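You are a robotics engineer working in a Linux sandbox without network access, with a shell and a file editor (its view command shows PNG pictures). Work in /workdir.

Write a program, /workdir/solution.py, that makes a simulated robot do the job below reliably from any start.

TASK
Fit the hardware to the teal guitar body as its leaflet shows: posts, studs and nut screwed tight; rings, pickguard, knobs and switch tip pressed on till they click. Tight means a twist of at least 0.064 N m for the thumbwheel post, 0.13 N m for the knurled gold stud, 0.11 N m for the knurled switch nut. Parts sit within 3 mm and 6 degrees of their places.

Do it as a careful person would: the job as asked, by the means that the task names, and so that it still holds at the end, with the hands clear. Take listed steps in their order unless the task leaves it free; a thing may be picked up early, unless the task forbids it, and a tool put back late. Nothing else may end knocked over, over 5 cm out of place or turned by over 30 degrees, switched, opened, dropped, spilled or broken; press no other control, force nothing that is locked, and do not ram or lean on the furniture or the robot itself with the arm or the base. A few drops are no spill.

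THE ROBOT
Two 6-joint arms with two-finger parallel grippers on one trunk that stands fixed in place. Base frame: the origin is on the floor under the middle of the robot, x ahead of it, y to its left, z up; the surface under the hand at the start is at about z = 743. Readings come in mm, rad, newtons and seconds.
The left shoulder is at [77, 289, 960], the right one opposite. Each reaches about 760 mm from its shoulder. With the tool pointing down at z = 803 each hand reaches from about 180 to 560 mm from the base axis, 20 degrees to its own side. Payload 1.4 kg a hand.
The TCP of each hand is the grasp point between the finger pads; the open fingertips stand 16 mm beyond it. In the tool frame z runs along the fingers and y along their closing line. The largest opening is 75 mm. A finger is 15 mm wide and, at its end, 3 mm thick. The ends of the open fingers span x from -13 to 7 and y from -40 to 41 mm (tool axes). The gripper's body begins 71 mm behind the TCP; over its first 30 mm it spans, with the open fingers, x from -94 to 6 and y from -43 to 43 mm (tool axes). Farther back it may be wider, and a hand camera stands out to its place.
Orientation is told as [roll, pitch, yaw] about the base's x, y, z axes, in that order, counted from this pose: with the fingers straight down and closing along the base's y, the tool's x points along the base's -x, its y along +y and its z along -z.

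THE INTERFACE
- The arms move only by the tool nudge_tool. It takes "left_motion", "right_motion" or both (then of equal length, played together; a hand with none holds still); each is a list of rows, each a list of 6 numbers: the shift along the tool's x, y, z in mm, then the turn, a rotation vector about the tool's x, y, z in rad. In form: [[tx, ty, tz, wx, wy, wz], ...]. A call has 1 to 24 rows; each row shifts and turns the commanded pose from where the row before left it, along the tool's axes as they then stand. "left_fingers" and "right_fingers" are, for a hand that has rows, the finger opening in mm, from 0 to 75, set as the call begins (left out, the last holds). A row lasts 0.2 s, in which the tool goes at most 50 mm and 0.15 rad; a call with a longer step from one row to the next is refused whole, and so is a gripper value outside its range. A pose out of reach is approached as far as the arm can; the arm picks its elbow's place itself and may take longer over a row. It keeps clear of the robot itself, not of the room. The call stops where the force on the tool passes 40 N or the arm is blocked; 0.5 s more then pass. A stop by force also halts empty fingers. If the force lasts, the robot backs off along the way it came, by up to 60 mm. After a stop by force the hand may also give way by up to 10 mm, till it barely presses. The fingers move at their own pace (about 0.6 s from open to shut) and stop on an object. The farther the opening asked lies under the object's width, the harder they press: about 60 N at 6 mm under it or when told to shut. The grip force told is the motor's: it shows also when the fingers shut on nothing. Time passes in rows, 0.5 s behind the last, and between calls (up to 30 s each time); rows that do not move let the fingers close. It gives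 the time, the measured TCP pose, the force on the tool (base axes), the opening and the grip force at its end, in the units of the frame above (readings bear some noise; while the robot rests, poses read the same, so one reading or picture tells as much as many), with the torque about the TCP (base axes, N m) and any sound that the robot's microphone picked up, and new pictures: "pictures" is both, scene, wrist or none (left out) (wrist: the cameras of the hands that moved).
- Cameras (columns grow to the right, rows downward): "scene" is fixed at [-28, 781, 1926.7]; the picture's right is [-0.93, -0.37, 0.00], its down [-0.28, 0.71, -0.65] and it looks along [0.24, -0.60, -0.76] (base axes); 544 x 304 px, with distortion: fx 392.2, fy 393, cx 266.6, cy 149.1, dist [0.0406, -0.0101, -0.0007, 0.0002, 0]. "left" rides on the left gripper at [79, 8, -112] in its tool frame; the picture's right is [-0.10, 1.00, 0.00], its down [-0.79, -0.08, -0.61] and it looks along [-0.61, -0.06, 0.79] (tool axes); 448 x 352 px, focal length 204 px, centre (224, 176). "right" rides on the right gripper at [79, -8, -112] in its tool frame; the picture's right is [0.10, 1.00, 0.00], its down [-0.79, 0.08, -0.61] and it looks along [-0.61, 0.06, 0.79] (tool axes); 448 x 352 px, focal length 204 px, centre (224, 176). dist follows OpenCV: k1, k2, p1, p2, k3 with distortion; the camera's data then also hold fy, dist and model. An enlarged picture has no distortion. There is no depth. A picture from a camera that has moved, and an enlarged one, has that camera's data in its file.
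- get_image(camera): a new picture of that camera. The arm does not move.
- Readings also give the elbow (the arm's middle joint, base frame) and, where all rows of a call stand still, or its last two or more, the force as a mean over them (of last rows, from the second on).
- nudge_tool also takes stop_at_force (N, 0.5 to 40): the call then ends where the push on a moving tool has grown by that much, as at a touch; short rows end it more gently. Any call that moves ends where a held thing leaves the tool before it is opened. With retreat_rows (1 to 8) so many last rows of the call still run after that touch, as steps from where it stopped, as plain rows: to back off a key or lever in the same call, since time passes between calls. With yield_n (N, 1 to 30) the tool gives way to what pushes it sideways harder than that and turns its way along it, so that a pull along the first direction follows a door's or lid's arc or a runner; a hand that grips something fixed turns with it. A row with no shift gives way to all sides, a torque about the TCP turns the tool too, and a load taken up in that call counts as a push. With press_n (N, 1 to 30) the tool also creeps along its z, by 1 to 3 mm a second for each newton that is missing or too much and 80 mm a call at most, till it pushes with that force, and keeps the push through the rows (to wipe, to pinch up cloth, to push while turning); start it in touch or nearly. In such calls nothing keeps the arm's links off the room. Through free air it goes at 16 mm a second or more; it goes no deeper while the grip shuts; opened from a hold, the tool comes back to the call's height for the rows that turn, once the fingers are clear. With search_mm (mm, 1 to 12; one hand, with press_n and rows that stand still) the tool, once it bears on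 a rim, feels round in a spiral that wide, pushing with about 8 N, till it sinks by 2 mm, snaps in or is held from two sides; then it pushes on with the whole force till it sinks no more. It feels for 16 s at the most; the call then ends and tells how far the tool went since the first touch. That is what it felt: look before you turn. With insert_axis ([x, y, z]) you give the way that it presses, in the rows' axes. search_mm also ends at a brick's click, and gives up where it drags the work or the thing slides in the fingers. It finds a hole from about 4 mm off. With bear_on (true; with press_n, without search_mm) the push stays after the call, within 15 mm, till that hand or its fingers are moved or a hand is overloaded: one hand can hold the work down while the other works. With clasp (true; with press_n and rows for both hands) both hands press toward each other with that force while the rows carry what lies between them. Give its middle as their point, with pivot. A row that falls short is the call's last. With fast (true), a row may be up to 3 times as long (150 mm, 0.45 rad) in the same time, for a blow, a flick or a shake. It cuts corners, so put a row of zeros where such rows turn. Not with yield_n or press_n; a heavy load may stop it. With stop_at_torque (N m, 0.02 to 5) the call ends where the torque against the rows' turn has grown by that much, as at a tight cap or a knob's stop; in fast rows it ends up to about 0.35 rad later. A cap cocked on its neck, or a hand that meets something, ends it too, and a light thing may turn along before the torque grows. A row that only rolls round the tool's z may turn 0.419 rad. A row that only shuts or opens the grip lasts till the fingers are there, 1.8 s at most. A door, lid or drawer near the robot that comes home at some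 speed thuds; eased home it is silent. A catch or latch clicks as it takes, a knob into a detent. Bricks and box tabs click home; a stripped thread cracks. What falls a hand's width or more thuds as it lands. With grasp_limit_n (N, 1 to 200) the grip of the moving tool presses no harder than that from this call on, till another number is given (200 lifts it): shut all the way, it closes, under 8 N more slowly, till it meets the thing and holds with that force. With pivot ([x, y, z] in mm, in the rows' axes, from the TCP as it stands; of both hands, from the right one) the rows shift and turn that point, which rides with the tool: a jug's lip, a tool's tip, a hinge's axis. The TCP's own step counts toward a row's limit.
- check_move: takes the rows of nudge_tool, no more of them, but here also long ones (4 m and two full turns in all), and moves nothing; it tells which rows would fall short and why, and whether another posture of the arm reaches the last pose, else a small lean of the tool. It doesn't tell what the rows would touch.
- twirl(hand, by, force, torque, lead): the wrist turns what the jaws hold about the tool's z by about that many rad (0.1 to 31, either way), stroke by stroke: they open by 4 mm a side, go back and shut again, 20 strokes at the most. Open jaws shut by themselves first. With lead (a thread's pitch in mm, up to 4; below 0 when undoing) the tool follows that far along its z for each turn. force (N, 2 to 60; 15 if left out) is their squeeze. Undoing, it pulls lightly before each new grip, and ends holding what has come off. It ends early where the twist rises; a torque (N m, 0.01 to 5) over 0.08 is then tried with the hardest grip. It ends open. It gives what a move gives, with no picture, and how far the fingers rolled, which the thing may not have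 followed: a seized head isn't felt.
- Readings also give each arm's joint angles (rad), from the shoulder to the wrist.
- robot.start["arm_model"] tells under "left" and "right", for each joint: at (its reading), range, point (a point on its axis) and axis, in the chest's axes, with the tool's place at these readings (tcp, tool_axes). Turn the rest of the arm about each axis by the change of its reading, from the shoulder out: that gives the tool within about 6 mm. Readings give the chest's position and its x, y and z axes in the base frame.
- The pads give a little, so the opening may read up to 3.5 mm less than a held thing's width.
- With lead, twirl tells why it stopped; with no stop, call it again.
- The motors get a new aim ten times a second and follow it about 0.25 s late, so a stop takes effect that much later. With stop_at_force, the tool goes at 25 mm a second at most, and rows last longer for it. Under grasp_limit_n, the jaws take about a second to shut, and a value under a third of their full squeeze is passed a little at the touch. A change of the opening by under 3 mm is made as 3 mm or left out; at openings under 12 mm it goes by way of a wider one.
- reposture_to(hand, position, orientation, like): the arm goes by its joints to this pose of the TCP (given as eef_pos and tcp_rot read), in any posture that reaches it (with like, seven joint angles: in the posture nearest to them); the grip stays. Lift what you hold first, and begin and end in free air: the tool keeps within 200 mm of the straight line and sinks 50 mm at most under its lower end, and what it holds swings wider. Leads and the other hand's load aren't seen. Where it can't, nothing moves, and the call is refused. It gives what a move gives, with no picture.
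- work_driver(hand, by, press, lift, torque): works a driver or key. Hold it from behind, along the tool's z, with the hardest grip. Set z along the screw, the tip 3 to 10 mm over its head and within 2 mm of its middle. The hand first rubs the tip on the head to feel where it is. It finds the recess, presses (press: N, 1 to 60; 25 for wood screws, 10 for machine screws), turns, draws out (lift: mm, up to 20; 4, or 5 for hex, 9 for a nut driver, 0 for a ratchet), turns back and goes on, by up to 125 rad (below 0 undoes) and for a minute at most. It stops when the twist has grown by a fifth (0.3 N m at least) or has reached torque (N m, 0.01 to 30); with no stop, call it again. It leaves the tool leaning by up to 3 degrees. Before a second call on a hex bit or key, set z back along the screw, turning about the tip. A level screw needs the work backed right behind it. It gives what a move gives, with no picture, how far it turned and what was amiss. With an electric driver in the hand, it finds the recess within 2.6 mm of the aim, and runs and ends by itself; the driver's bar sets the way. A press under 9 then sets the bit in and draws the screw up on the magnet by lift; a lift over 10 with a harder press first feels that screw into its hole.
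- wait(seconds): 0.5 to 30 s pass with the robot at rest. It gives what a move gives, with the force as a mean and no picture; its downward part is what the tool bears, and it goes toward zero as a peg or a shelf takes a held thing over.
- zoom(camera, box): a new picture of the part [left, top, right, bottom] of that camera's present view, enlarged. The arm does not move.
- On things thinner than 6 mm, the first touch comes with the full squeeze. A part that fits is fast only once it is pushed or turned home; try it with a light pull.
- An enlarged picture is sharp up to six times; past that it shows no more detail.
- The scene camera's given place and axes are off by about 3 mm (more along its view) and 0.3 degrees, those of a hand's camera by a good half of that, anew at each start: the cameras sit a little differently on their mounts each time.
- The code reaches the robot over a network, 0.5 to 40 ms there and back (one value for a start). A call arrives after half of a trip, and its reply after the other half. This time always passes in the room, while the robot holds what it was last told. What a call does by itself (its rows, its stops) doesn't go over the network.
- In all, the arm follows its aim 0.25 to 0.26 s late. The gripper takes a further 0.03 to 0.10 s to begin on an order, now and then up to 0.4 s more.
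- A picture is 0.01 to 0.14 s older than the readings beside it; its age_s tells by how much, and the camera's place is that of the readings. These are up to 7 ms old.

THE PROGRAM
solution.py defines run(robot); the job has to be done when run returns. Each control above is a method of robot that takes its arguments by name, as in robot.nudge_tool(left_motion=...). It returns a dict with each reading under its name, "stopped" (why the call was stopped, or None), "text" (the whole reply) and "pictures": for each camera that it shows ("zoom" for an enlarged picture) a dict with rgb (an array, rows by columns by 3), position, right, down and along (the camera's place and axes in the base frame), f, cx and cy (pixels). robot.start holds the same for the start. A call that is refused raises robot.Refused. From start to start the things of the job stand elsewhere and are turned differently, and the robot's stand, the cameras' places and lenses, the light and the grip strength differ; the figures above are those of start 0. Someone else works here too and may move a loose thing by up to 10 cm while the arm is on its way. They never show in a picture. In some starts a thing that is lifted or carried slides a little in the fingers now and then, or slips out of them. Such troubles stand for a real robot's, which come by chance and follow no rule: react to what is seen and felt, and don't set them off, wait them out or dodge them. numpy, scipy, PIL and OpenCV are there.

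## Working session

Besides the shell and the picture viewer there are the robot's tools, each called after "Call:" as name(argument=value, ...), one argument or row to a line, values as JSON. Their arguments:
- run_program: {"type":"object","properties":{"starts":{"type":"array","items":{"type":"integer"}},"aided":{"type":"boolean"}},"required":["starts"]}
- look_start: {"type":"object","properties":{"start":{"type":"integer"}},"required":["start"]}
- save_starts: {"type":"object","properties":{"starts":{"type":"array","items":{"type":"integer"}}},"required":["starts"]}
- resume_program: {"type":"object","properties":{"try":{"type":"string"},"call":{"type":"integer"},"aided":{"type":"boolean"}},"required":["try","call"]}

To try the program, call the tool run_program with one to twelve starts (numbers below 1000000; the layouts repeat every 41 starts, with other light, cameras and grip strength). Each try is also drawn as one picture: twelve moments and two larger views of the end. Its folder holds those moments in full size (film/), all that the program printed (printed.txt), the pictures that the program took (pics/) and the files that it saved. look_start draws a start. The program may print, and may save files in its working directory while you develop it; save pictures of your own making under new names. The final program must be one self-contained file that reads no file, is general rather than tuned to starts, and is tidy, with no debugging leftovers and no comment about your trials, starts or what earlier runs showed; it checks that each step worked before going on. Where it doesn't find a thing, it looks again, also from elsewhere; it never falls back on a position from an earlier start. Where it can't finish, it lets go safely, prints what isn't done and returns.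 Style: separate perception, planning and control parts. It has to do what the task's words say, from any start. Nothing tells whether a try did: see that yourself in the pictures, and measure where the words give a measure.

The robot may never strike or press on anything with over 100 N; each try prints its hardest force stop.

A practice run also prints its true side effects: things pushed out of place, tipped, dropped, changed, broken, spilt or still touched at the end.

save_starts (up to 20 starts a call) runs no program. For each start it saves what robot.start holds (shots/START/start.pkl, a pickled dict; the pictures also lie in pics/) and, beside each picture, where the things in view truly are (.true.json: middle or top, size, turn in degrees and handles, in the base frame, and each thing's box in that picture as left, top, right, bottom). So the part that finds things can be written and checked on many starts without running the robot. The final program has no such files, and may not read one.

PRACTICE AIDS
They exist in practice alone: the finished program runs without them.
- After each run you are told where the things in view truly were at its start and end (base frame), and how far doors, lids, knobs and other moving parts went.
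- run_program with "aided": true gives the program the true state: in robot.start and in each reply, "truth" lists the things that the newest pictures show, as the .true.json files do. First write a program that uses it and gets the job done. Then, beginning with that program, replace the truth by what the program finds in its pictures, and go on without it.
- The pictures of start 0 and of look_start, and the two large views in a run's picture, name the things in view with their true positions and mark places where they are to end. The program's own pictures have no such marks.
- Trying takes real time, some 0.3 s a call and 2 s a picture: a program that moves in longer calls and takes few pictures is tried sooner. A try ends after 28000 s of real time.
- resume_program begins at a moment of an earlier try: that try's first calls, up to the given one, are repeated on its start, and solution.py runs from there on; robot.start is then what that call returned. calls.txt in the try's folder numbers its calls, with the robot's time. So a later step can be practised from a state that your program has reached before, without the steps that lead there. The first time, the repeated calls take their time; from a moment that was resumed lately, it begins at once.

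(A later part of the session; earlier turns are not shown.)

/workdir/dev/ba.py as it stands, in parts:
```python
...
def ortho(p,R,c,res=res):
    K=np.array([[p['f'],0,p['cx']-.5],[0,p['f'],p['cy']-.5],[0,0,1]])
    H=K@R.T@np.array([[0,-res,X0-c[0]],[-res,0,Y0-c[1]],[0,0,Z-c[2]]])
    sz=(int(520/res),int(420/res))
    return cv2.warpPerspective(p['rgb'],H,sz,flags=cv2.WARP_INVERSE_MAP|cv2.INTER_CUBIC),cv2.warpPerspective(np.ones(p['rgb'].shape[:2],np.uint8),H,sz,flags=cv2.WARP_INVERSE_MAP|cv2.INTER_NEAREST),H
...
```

View /workdir/v/a.png

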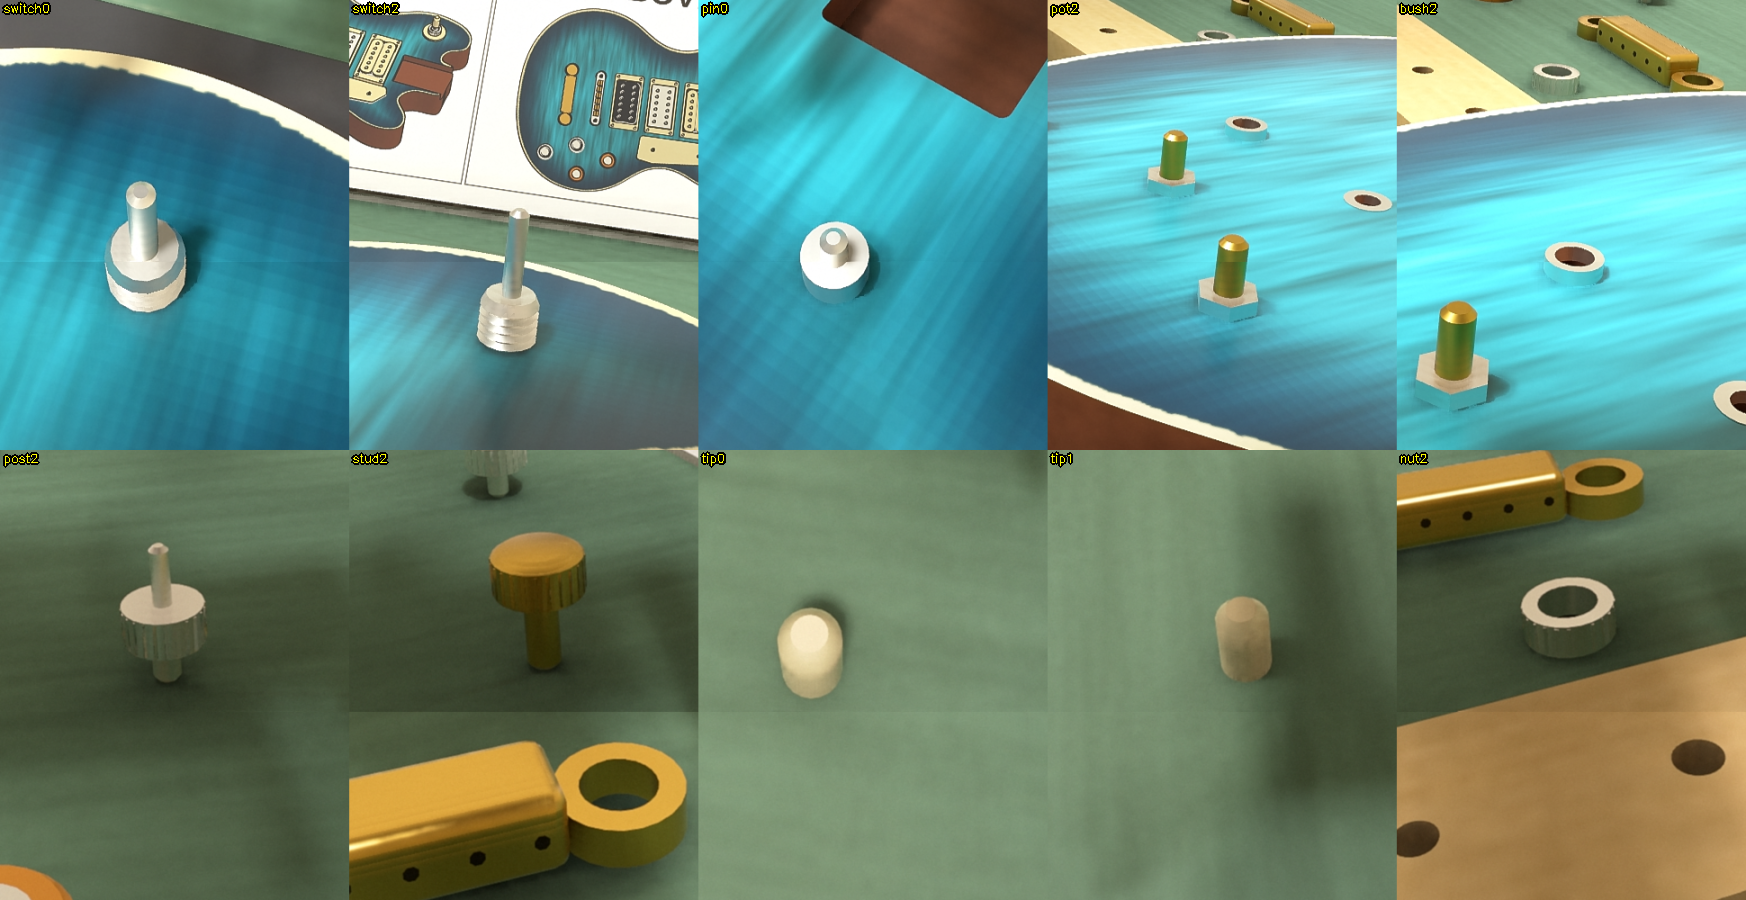

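View /workdir/v/b.png

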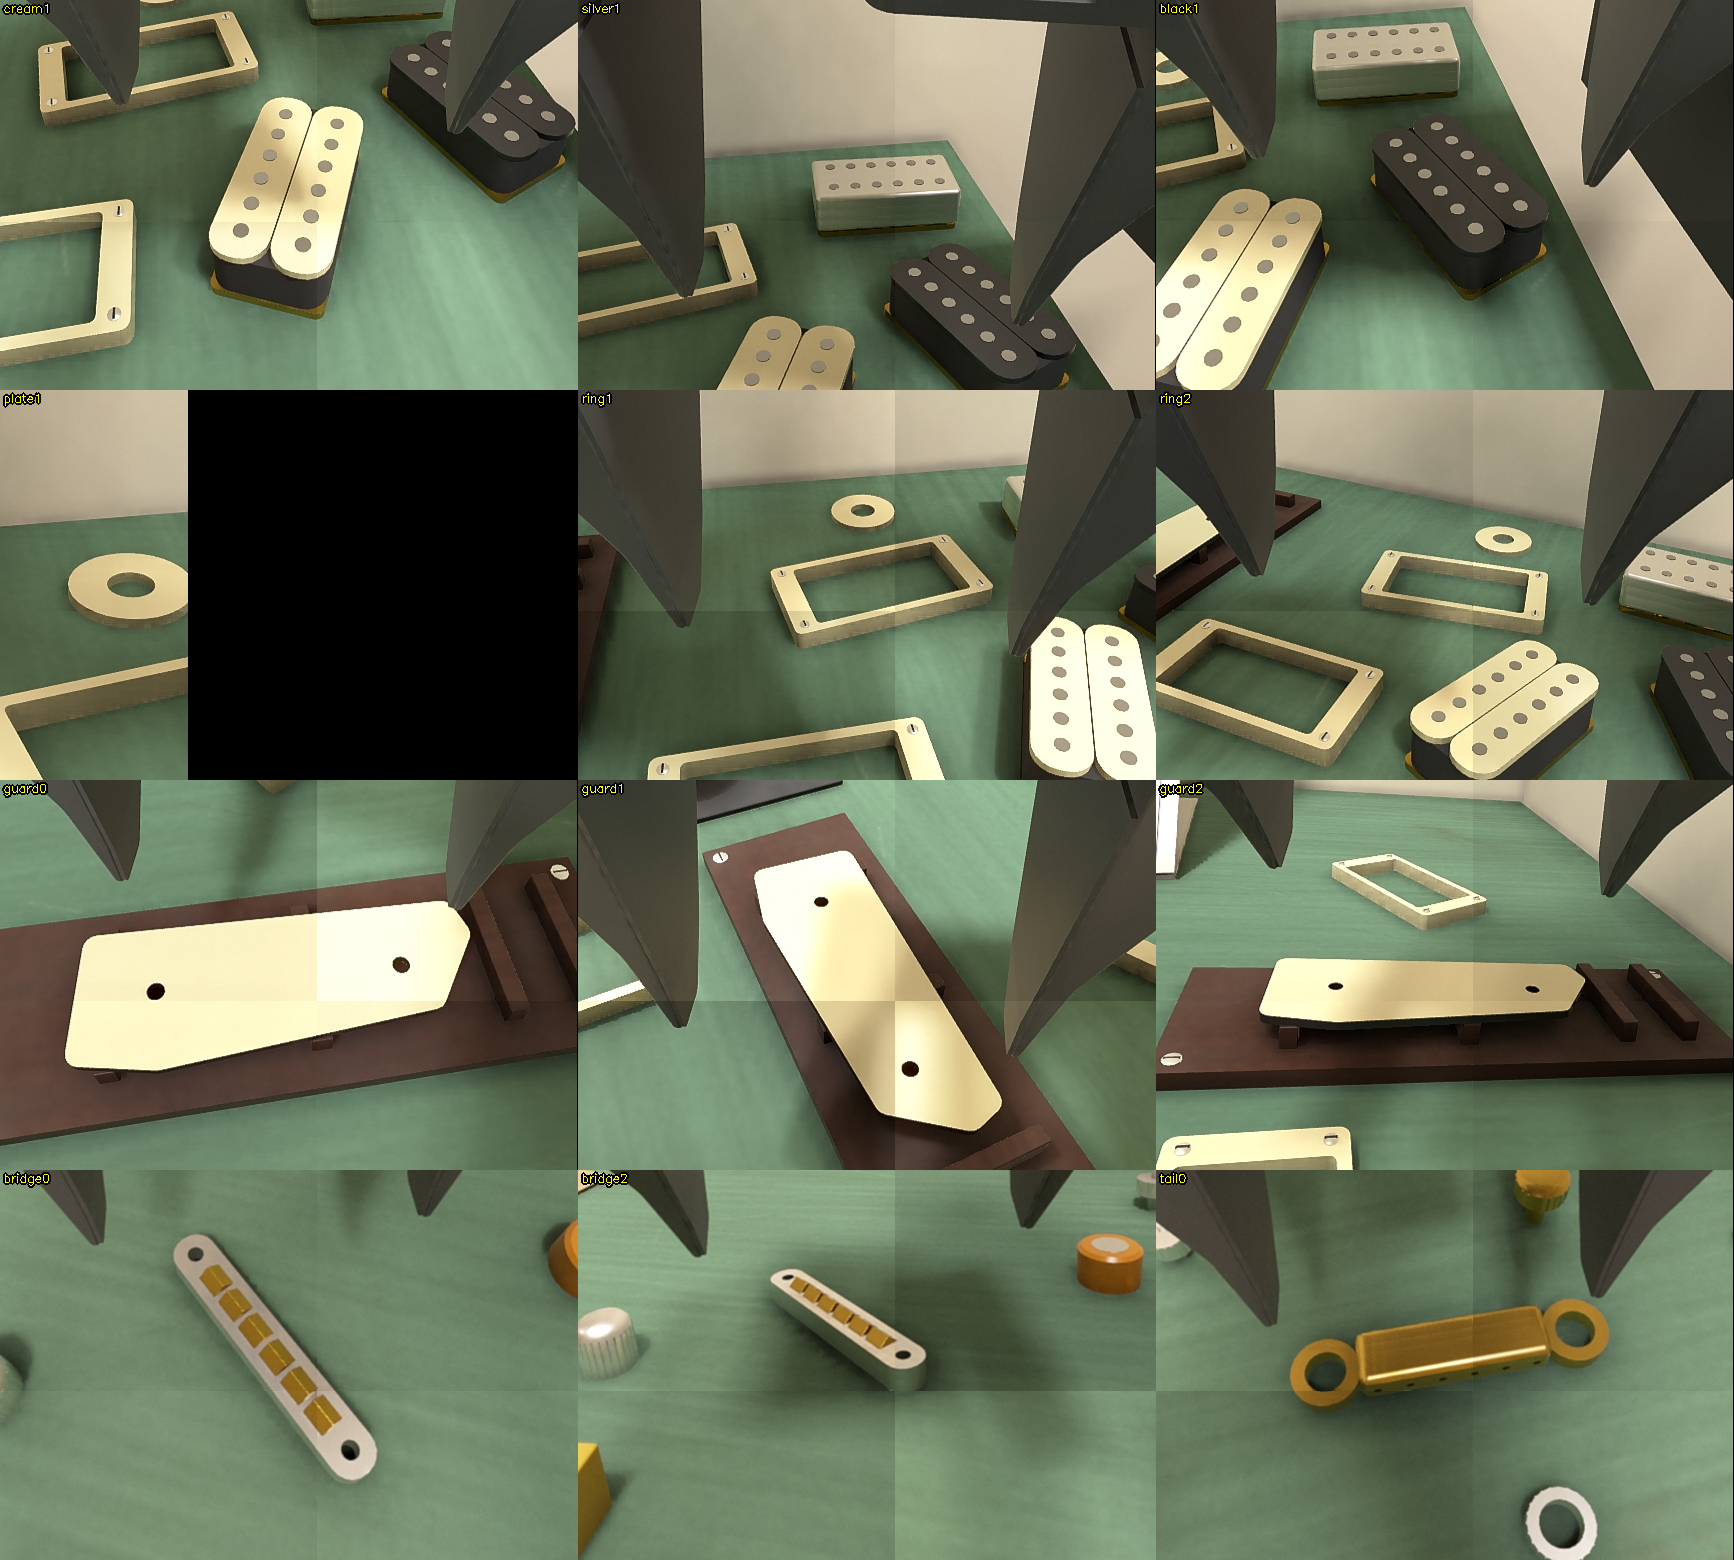

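```bash
cd /workdir; mkdir -p src; cat > src/10_geometry.py <<'E'
# =====================================================================================================
# GEOMETRY: poses are 4 x 4 matrices in mm; shapes are edge samples, convex solids and coloured patches
# =====================================================================================================

X, Y, Z = np.eye(3)


def unit(v):
    v = np.asarray(v, float)
    return v / (np.linalg.norm(v, axis=-1, keepdims=True) + 1e-12)


def length(v):
    return float(np.linalg.norm(v))


def wrap(angle, period=2 * np.pi):
    return (angle + period / 2) % period - period / 2


def shift(*v):
    pose = np.eye(4)
    pose[:3, 3] = np.hstack(v)
    return pose


def turn(vector):
    pose = np.eye(4)
    pose[:3, :3] = cv2.Rodrigues(np.asarray(vector, float))[0]
    return pose


def turn_about(point, vector):
    return shift(point) @ turn(vector) @ shift(-np.asarray(point))


def rotvec(pose):
    return Rotation.from_matrix(pose[:3, :3]).as_rotvec()


def swing(a, b):
    """The least rotation vector that takes direction a to direction b."""
    axis = np.cross(unit(a), unit(b))
    return unit(axis) * np.arctan2(length(axis), unit(a) @ unit(b))


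def inverse(pose):
    out = np.eye(4)
    out[:3, :3] = pose[:3, :3].T
    out[:3, 3] = -pose[:3, :3].T @ pose[:3, 3]
    return out


def apply(pose, points):
    return np.asarray(points, float) @ pose[:3, :3].T + pose[:3, 3]


def origin(pose):
    return pose[:3, 3].copy()


def heading(pose):
    return float(np.arctan2(pose[1, 0], pose[0, 0]))


def lean(pose):
    return float(np.arccos(np.clip(pose[2, 2], -1, 1)))


def upright(pose):
    return turn_about(origin(pose), swing(pose[:3, 2], Z)) @ pose


def blend(a, b, share):
    pose = turn(share * rotvec(b @ inverse(a))) @ a
    pose[:3, 3] = (1 - share) * a[:3, 3] + share * b[:3, 3]
    return pose


def circle(radius, x=0.0, y=0.0, sides=36, phase=0.0):
    angle = phase + np.arange(sides) * 2 * np.pi / sides
    return np.c_[x + radius * np.cos(angle), y + radius * np.sin(angle)]


def oblong(width, depth, radius=0.01, x=0.0, y=0.0):
    """A rectangle with rounded corners, anticlockwise."""
    arc = np.linspace(0, np.pi / 2, int(2.5 + radius)) if radius > 0.1 else np.array([np.pi / 4])
    corners = []
    for k, (sx, sy) in enumerate([(1, 1), (-1, 1), (-1, -1), (1, -1)]):
        angle = arc + k * np.pi / 2
        corners.append(np.c_[x + sx * (width / 2 - radius) + radius * np.cos(angle),
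                             y + sy * (depth / 2 - radius) + radius * np.sin(angle)])
    return np.vstack(corners)


def inside(polygon, point):
    """Signed distance of a point from a polygon's rim, positive within."""
    return cv2.pointPolygonTest(np.asarray(polygon, np.float32)[:, :2].copy(), (float(point[0]), float(point[1])), True)


class Solid:
    """The convex hull of some points."""

    def __init__(self, corners, planes=None):
        self.corners = np.asarray(corners, float)
        self.planes = np.unique(ConvexHull(self.corners).equations.round(5), axis=0) if planes is None else planes
        self.middle = (self.corners.min(0) + self.corners.max(0)) / 2
        self.radius = np.linalg.norm(self.corners - self.middle, axis=1).max()

    def moved(self, pose):
        return Solid(apply(pose, self.corners), self.planes @ inverse(pose))

    def gap(self, points):
        """A lower bound of each point's distance from the solid, negative within."""
        return (points @ self.planes[:, :3].T + self.planes[:, 3]).max(1)

    def hides(self, points, eye, grow=-0.12):
        rays = unit(points - eye)
        near = np.flatnonzero(np.linalg.norm(np.cross(rays, self.middle - eye), axis=1) < self.radius + abs(grow))
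        start = points[near] @ self.planes[:, :3].T + self.planes[:, 3] - grow
        rate = -rays[near] @ self.planes[:, :3].T + 1e-9
        meet = -start / rate
        enter = np.where(rate < 0, meet, 0).max(1, initial=0)
        leave = np.where(rate > 0, meet, np.inf).min(1, initial=np.inf)
        hidden = np.zeros(len(points), bool)
        hidden[near] = enter < np.minimum(leave, np.linalg.norm(points[near] - eye, axis=1))
        return hidden


class Shape:
    """What a thing looks like and the room it takes, in its own frame."""

    def __init__(self, pitch=1.0):
        self.pitch = pitch
        self.edges = np.zeros((0, 14))   # point, tangent, normals of the two faces, crease or not, length
        self.patches = np.zeros((0, 7))  # point, normal, colour
        self.solids = []

    def lines(self, starts, ends, first, second, crease):
        size = np.linalg.norm(ends - starts, axis=1)
        count = np.where(size > 0.02, np.ceil(size / self.pitch + 0.013), 0).astype(int)
        index = np.repeat(np.arange(len(size)), count)
        share = np.concatenate([(np.arange(n) + 0.5) / max(n, 1) for n in count])[:, None]
        first, second = np.broadcast_to(first, starts.shape), np.broadcast_to(second, starts.shape)
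        rows = np.c_[starts[index] + share * (ends - starts)[index], unit(ends - starts)[index], first[index],
                     second[index], np.broadcast_to(crease, size.shape)[index], size[index] / count[index]]
        self.edges = np.vstack([self.edges, rows])
        return self

    def mark(self, outline, z, facing=1, closed=True):
        """A line on a level face: the rim of a hole or of a patch of colour."""
        ring = np.c_[outline, np.full(len(outline), z)]
        last = None if closed else -1
        return self.lines(ring[:last], np.roll(ring, -1, 0)[:last], facing * Z, facing * Z, 1)

    def paint(self, points, z, colour, normal=Z):
        points = np.atleast_2d(points)
        ones = np.ones((len(points), 1))
        self.patches = np.vstack([self.patches, np.c_[points, z * ones, normal * ones, colour * ones]])
        return self

    def block(self, outline, low, high):
        """A solid that shows no edges of its own."""
        self.solids.append(Solid([[*p, z] for p in outline for z in (low, high)]))
        return self

    def loft(self, outline, profile, colour=None, solid=True):
        """An outline swept through (inset, height) pairs, from below; a clockwise outline makes a hole."""
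        side = unit((np.roll(outline, -1, 0) - outline) @ [[0, -1], [1, 0]])
        before = np.roll(side, 1, 0)
        mitre = (side + before) / (1 + (side * before).sum(1))[:, None]
        rings = [np.c_[outline - inset * mitre, np.full(len(outline), z)] for inset, z in profile]
        faces = [unit(np.c_[side * (z1 - z0), np.full(len(side), i1 - i0)])
                 for (i0, z0), (i1, z1) in zip(profile, profile[1:])]
        for ring, under, over in zip(rings, [-Z] + faces, faces + [Z]):
            self.lines(ring, np.roll(ring, -1, 0), under, over, (under * over).sum(1) < 0.84)
        for low, high, face in zip(rings, rings[1:], faces):
            self.lines(low, high, face, np.roll(face, 1, 0), (face * np.roll(face, 1, 0)).sum(1) < 0.6)
            if colour is not None and high[0, 2] - low[0, 2] > 4:
                middle = (low + high + np.roll(low + high, -1, 0)) / 4
                self.paint(middle[::2, :2], middle[0, 2], colour, face[::2])
        if solid:
            self.solids.append(Solid(np.vstack(rings)))
        return self

    def lathe(self, profile, colour=None, x=0.0, y=0.0):
        """A convex body of revolution through (radius, height) pairs."""
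        widest = max(r for r, _ in profile)
        return self.loft(circle(widest, x, y, 48 if widest > 4.4 else 24), [(widest - r, z) for r, z in profile], colour)

    def add(self, other, pose):
        spin = pose[:3, :3].T
        e, p = other.edges, other.patches
        self.edges = np.vstack([self.edges, np.c_[apply(pose, e[:, :3]), e[:, 3:6] @ spin, e[:, 6:9] @ spin,
                                                  e[:, 9:12] @ spin, e[:, 12:]]])
        self.patches = np.vstack([self.patches, np.c_[apply(pose, p[:, :3]), p[:, 3:6] @ spin, p[:, 6]]])
        self.solids += other.placed(pose)
        return self

    def placed(self, pose):
        return [s.moved(pose) for s in self.solids]

    @cached_property
    def corners(self):
        points = np.vstack([s.corners for s in self.solids])
        return points[ConvexHull(points).vertices]

    @cached_property
    def middle(self):
        return (self.corners.min(0) + self.corners.max(0)) / 2

    @cached_property
    def radius(self):
        return float(np.linalg.norm(self.corners - self.middle, axis=1).max())

    def unhidden(self, rows, pose, eye, screens):
        own_eye = apply(inverse(pose), eye)
        for solid in self.solids:
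            rows = rows[~solid.hides(rows[:, :3], own_eye)]
        for solid in screens:
            rows = rows[~solid.hides(apply(pose, rows[:, :3]), eye, 0.6)]
        return rows

    def outline_from(self, pose, eye, screens=(), wanted=None):
        """Points, tangents and lengths of the edges that an eye sees."""
        e = self.edges
        look = unit(apply(inverse(pose), eye) - e[:, :3])
        first, second = (look * e[:, 6:9]).sum(1), (look * e[:, 9:12]).sum(1)
        e = e[(first * second < 0) | ((e[:, 12] > 0) & (np.minimum(first, second) > 0))]
        if wanted is not None:
            e = e[wanted(apply(pose, e[:, :3]))]
        e = self.unhidden(e, pose, eye, screens)
        return apply(pose, e[:, :3]), e[:, 3:6] @ pose[:3, :3].T, e[:, 13]

    def patches_from(self, pose, eye, screens=()):
        """Points and colours of the patches that an eye sees."""
        p = self.patches
        p = p[(unit(apply(inverse(pose), eye) - p[:, :3]) * p[:, 3:6]).sum(1) > 0.3]
        p = self.unhidden(p, pose, eye, screens)
        return apply(pose, p[:, :3]), p[:, 6].astype(int)
E
cat > src/30_fitting.py <<'E'
# =====================================================================================================
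# PERCEPTION 1: fitting known shapes to the edges in pictures
# =====================================================================================================

CONTRAST = np.array([[0.25, 0.3, 0.15], [1.1, -1.1, 0.0], [0.4, 0.4, -0.8]], np.float32)


def sample(image, pixels):
    """Bilinear look-up at picture coordinates, in which a pixel's middle lies at a half."""
    grid = (np.asarray(pixels, np.float32) - 0.5).reshape(len(pixels), -1, 2)
    values = cv2.remap(image, grid, None, cv2.INTER_LINEAR, borderMode=cv2.BORDER_REPLICATE)
    return values.reshape(pixels.shape[:-1] + image.shape[2:])


class Picture:
    """A picture with its camera; the camera's x is the picture's right, its y down and its z the view."""

    def __init__(self, rgb, f, centre, camera):
        self.rgb, self.f, self.centre, self.camera = rgb, f, np.asarray(centre, float), camera
        self.size = np.array(rgb.shape[1::-1])
        self.eye = origin(camera)

    @cached_property
    def tones(self):
        """Logarithmic brightness and hue, in which an edge is as strong in shade as in light."""
        return np.log(cv2.GaussianBlur(self.rgb.astype(np.float32), (0, 0), 0.7) + 40) @ CONTRAST.T

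    def depth(self, points):
        return (points - self.eye) @ self.camera[:3, 2]

    def project(self, points):
        local = (points - self.eye) @ self.camera[:3, :3]
        return self.centre + self.f * local[..., :2] / np.maximum(local[..., 2:], 1e-3)

    def rays(self, pixels):
        flat = (np.asarray(pixels, float) - self.centre) / self.f
        return flat @ self.camera[:3, :2].T + self.camera[:3, 2]

    def on_level(self, pixels, z):
        rays = self.rays(pixels)
        return self.eye + rays * (z - self.eye[2]) / np.minimum(rays[..., 2:], -1e-3)

    def shows(self, points, margin=3):
        pixels = self.project(points)
        return ((pixels > margin) & (pixels < self.size - margin)).all(-1)

    def across(self, points, tangents):
        """Where edge points lie in the picture, and the directions across the edges there."""
        pixels = self.project(points)
        return pixels, unit(self.project(points + 0.1 * tangents) - pixels) @ [[0, -1], [1, 0]]


class Sighting:
    """A fitted pose, the share of its outline that the pictures confirm, and how much of it was in view (mm)."""

    def __init__(self, pose, support=0.0, seen=0.0, spread=None):
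        self.pose, self.support, self.seen = pose, support, seen
        self.spread = np.full(6, np.inf) if spread is None else spread


def edge_candidates(picture, pixels, normals, reach):
    """Offsets and strengths of the strongest steps in tone along each normal."""
    steps = np.arange(-reach - 2, reach + 3, dtype=float)
    line = pixels[:, None] + steps[None, :, None] * normals[:, None]
    along = (normals @ [[0, 1], [-1, 0]])[:, None]
    left, middle, right = (sample(picture.tones, line + k * along) for k in (-1.5, 0, 1.5))
    profile = (left + middle + right) / 3
    slope = np.linalg.norm(profile[:, 2:] - profile[:, :-2], axis=2)
    askew = np.linalg.norm(right - left, axis=2)[:, 2:-2] / 1.5
    before, here, after = slope[:, :-2], slope[:, 1:-1], slope[:, 2:]
    strength = np.where((here >= before) & (here > after), np.maximum(here - askew, 0), 0)
    offset = steps[2:-2] + np.clip(0.5 * (before - after) / np.minimum(before - 2 * here + after, -1e-6), -0.5, 0.5)
    best = np.argsort(-strength, axis=1)[:, :4]
    return np.take_along_axis(offset, best, 1), np.take_along_axis(strength, best, 1)


class Matches:
    """The visible edge points of a shape, each with the picture edges found near it."""

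    def __init__(self, shape, pose, pictures, screens, reach):
        parts = []
        for picture in pictures:
            points, tangents, sizes = shape.outline_from(pose, picture.eye, screens, picture.shows)
            if len(points):
                pixels, normals = picture.across(points, tangents)
                scale = picture.f / picture.depth(points)
                axes = picture.camera[:3, :3]
                slopes = (normals @ axes[:, :2].T - np.outer(((pixels - picture.centre) * normals).sum(1) / picture.f,
                                                             axes[:, 2])) * scale[:, None]
                span = np.linalg.norm(picture.project(points + sizes[:, None] * tangents) - pixels, axis=1)
                parts.append((points, slopes, np.minimum(span, 6), sizes, *edge_candidates(picture, pixels, normals, reach)))
        self.count = sum(len(p[0]) for p in parts)
        if self.count:
            self.points, self.slopes, self.span, self.sizes, self.offsets, strengths = map(np.concatenate, zip(*parts))
            self.trust = strengths ** 3 / (strengths ** 3 + 0.035 ** 3)
            self.appeal = self.trust * np.minimum(strengths, 0.3) ** 0.5

    def choose(self, moved, width):
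        """For edge points moved so far across (px): the offsets of their likeliest edges, and how well those fit."""
        near = 1 / (1 + ((self.offsets - moved[:, None]) / width) ** 2) ** 2
        pick = np.arange(self.count), np.argmax(self.appeal * np.sqrt(near), axis=1)
        return self.offsets[pick], (self.trust * near)[pick]


def fit(shape, pose, pictures, screens=(), loose=(5.0, 0.1), reaches=(8, 4, 3), anchor=None, pivot=None):
    """Refine a pose on the pictures' edges.

    loose tells how far the pose may be off the anchor (itself, unless given): mm and rad, as one figure
    each or per base axis, or else a 6 x 6 information matrix. Turns are about the pivot.
    """
    anchor = pose if anchor is None else anchor
    pivot = shape.middle if pivot is None else pivot
    prior = loose if len(loose) == 6 else np.diag(np.r_[np.ones(3) * loose[0], np.ones(3) * loose[1]] ** -2)
    for reach in reaches:
        matches = Matches(shape, pose, pictures, screens, reach)
        if matches.count < 8:
            return Sighting(pose)
        centre = apply(pose, pivot)
        jacobian = np.c_[matches.slopes, np.cross(matches.points - centre, matches.slopes)]
        astray = np.r_[centre - apply(anchor, pivot), rotvec(pose @ inverse(anchor))]
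        step = np.zeros(6)
        for width in np.geomspace(reach, max(1.2, reach / 4), 5):
            offsets, weights = matches.choose(jacobian @ step, width)
            weighted = jacobian.T * weights * matches.span / 3
            information = weighted @ jacobian + prior
            step = np.linalg.solve(information, weighted @ offsets - prior @ astray)
        pose = shift(step[:3]) @ turn_about(centre, step[3:]) @ pose
    support = np.average(matches.choose(jacobian @ step, 2.2)[1], weights=matches.span)
    return Sighting(pose, float(support), float(matches.sizes.sum()), np.sqrt(np.diag(np.linalg.inv(information))))


class EdgeField:
    """How much edge of each direction a picture has near each place, at a reduced scale."""

    def __init__(self, picture, scale):
        self.picture, self.scale = picture, min(scale, 1.0)
        tones = cv2.resize(picture.tones, None, fx=self.scale, fy=self.scale, interpolation=cv2.INTER_AREA)
        gx, gy = (cv2.Scharr(tones, cv2.CV_32F, *d, scale=1 / 16) for d in ((1, 0), (0, 1)))
        xx, xy, yy = (gx * gx).sum(2), (gx * gy).sum(2), (gy * gy).sum(2)
        power = xx + yy
        self.cos = (xx - yy) / (power + 0.07 ** 2)
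        self.sin = 2 * xy / (power + 0.07 ** 2)

    def slide(self, shape, pose, screens, reach, colours=None):
        """Slide a shape across the view, by up to reach (mm), to where it matches best: (score, pose)."""
        picture = self.picture
        points, tangents, sizes = shape.outline_from(pose, picture.eye, screens, lambda p: picture.shows(p, -60))
        if len(points) < 8:
            return -1.0, pose
        pick = np.searchsorted(np.cumsum(sizes), np.linspace(0, sizes.sum(), 152)[1:-1])
        pixels, normals = picture.across(points[pick], tangents[pick])
        per_mm = self.scale * picture.f / np.median(picture.depth(points))
        span = int(reach * per_mm) + 1
        score = (self.gather(self.cos, pixels, normals[:, 0] ** 2 - normals[:, 1] ** 2, span)
                 + self.gather(self.sin, pixels, 2 * normals[:, 0] * normals[:, 1], span)) / len(pick)
        if colours is not None:
            spots, kinds = shape.patches_from(pose, picture.eye, screens)
            for kind in set(kinds):
                chosen = spots[kinds == kind]
                score += 0.4 * self.gather(colours[kind], picture.project(chosen), np.ones(len(chosen)), span) / len(spots)
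        offsets = (np.arange(-span, span + 1) / span) ** 2
        score -= 0.03 * (offsets[:, None] + offsets[None])
        row, column = np.unravel_index(np.argmax(score), score.shape)
        return float(score[row, column]), shift(picture.camera[:3, :2] @ [column - span, row - span] / per_mm) @ pose

    def gather(self, image, pixels, weights, span):
        pad = 2 * span + 1
        padded = np.pad(image, pad)
        corner = np.clip(np.floor(pixels * self.scale).astype(int) + pad - span, 0, np.array(padded.shape[::-1]) - pad)
        windows = np.lib.stride_tricks.sliding_window_view(padded, (pad, pad))
        return np.tensordot(weights.astype(np.float32), windows[corner[:, 1], corner[:, 0]], 1)
E
cat > src/00_head.py <<'E'
"""Fit the hardware to the teal guitar body, in the order of its leaflet."""

from functools import cached_property

import cv2
import numpy as np
from scipy.optimize import least_squares
from scipy.spatial import ConvexHull
from scipy.spatial.transform import Rotation
E
cat > dev/lib.py <<'E'
import glob,sys,os
for _f in sorted(glob.glob(os.environ.get('SRC','/workdir/src')+'/*.py')):
    exec(compile(open(_f).read(),_f,'exec'),globals())
import pickle,time,json
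np.set_printoptions(precision=2,suppress=True,linewidth=200)
cv2.setNumThreads(1)
def topic(p):
    c=np.eye(4);c[:3,:3]=Rotation.from_matrix(np.stack([p['right'],p['down'],p['along']],1)).as_matrix();c[:3,3]=p['position']
    return Picture(p['rgb'],p['f'],(p['cx'],p['cy']),c)
def draw(pic,items,screens=(),k=1,crop=None,flip=True):
    im=cv2.resize(pic.rgb[...,::-1],None,fx=k,fy=k,interpolation=cv2.INTER_CUBIC)
    U=[]
    for n,(sh,pose) in enumerate(items):
        P,T,S=sh.outline_from(pose,pic.eye,screens,pic.shows)
        if not len(P): continue
        a=pic.project(P-T*S[:,None]*.25)*k-.5;b=pic.project(P+T*S[:,None]*.25)*k-.5;U.append(a)
        for u,v in zip(a,b): cv2.line(im,tuple(map(int,u*16)),tuple(map(int,v*16)),[(0,0,255),(255,0,255),(255,0,0)][n%3],1,cv2.LINE_AA,4)
    if crop and U:
        c=(U[0].min(0)+U[0].max(0))/2;im=cv2.getRectSubPix(im,crop,(float(int(c[0])),float(int(c[1]))))
    return np.ascontiguousarray(im[::-1,::-1] if flip else im)
E
cd dev; python3 - <<'E'
from lib import *; from plot import save
G=pickle.load(open('G8.pkl','rb'))
# guard outline from the top view
p=topic(G['guard0']); im=p.rgb.astype(int)
m=((im[...,0]>170)&(im[...,0]>=im[...,1])).astype(np.uint8)
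cs,h=cv2.findContours(m,cv2.RETR_CCOMP,cv2.CHAIN_APPROX_NONE)
i=max(range(len(cs)),key=lambda i:cv2.contourArea(cs[i]))
W=lambda c:p.on_level(c.reshape(-1,2)+.5,757)[:,:2]
H=sorted([W(c).mean(0) for j,c in enumerate(cs) if h[0,j,3]==i and len(c)>20],key=lambda v:-v[1])
o=W(cv2.approxPolyDP(cs[i],4,True)); e=np.roll(o,-1,0)-o; k=np.argmax(np.linalg.norm(e,axis=1)); u=unit(e[k]); u*=-np.sign(u[1]); R=np.array([u,[-u[1],u[0]]])
a=W(cs[i])@R.T; c=(a.min(0)+a.max(0))/2
print(np.ptp(a,axis=0),o@R.T-c,np.array(H)@R.T-c)
# guitar outline
O=cv2.imread('/workdir/v/ortho.png').astype(int)
m=((O[...,0]-O[...,2]>12)&(O[...,0]>O[...,1]-8)|((O[...,2]>185)&(O[...,1]>170))).astype(np.uint8)
m[:262]=0; m[:,:166]=0; m[:,1505:]=0
cs,h=cv2.findContours(cv2.morphologyEx(m,cv2.MORPH_CLOSE,np.ones((5,5))),cv2.RETR_EXTERNAL,cv2.CHAIN_APPROX_NONE)
c=max(cs,key=cv2.contourArea); o=cv2.approxPolyDP(c,1.3,True).reshape(-1,2)
print(len(o),((o-[930,772])*[.3027,-.3027]).round(1).tolist())
E
```

```text
[121.46  42.76] [[-60.46 -15.61]
 [-57.53 -18.04]
 [-34.06 -21.38]
 [ 44.47 -13.09]
 [ 48.22 -10.23]
 [ 60.73   9.7 ]
 [ 56.28  20.53]
 [-56.    20.53]
 [-59.    16.82]] [[-36.4    0.73]
 [ 37.     1.16]]
131 [[-208.9, 97.5], [-214.6, 86.9], [-220.7, 72.3], [-225.5, 56.3], [-228.2, 42.7], [-230.4, 24.2], [-231.0, 11.5], [-231.0, -14.2], [-228.2, -43.3], [-225.8, -56.3], [-222.2, -69.9], [-217.0, -83.8], [-209.2, -99.3], [-204.0, -107.5], [-194.6, -119.3], [-185.9, -127.7], [-175.6, -135.3], [-164.7, -141.4], [-155.9, -145.0], [-147.7, -147.7], [-135.3, -150.4], [-125.0, -151.7], [-112.3, -152.0], [-101.1, -151.0], [-89.3, -148.9], [-73.3, -143.8], [-65.7, -140.5], [-58.1, -136.2], [-43.6, -125.9], [-28.2, -113.5], [-20.3, -108.4], [-12.1, -104.1], [-4.5, -101.4], [3.3, -99.6], [10.6, -98.7], [17.6, -98.7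], [22.7, -94.4], [27.5, -92.9], [27.8, -92.0], [29.7, -92.3], [39.0, -89.0], [40.9, -89.0], [59.3, -111.1], [74.2, -117.1], [122.9, -111.7], [125.6, -108.4], [127.7, -103.8], [128.6, -98.7], [128.6, -94.1], [127.7, -88.7], [125.3, -82.6], [123.2, -79.3], [112.6, -66.9], [108.4, -59.9], [107.8, -55.1], [109.0, -49.9], [111.1, -46.0], [116.5, -40.3], [121.4, -36.9], [124.7, -35.4], [135.0, -33.3], [154.4, -32.4], [158.6, -30.9], [161.6, -27.5], [90.2, -27.5], [88.7, -26.9], [87.8, -23.6], [88.1, 26.3], [89.3, 27.5], [153.8, 28.2], [154.1, 28.8], [155.6, 28.8], [157.1, 27.8], [162.5, 27.8], [159.2, 30.6], [151.4, 32.4], [146.5, 34.2], [143.8, 36.3], [142.3, 39.4], [142.0, 41.8], [142.6, 47.5], [144.7, 51.8], [151.4, 57.5], [161.6, 62.4], [165.3, 64.8], [168.0, 67.5], [170.1, 71.4], [171.3, 75.4], [171.6, 85.1], [169.5, 93.5], [164.7, 101.4], [162.5, 103.8], [156.2, 109.0], [146.5, 114.1], [129.6, 119.3], [121.7, 120.8], [111.4, 121.7], [100.2, 121.4], [90.2, 119.9], [79.0, 116.5], [64.5, 110.2], [55.7, 105.6], [40.6, 99.6], [31.5, 97.5], [25.4, 96.9], [10.6, 97.5], [-5.1, 101.4], [-17.6, 107.2], [-30.6, 115.6], [-50.9, 130.8], [-59.3, 135.9], [-70.5, 141.4], [-82.6, 145.6], [-96.0, 148.6], [-102.6, 149.5], [-117.8, 150.1], [-131.7, 148.9], [-143.8, 146.5], [-156.2, 142.3], [-154.7, 139.8], [-155.0, 137.7], [-157.7, 137.4], [-159.2, 139.8], [-160.4, 140.5], [-169.5, 135.6], [-170.4, 135.6], [-171.0, 134.7], [-177.1, 131.4], [-182.8, 127.1], [-191.3, 119.9], [-200.4, 109.6]]
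```

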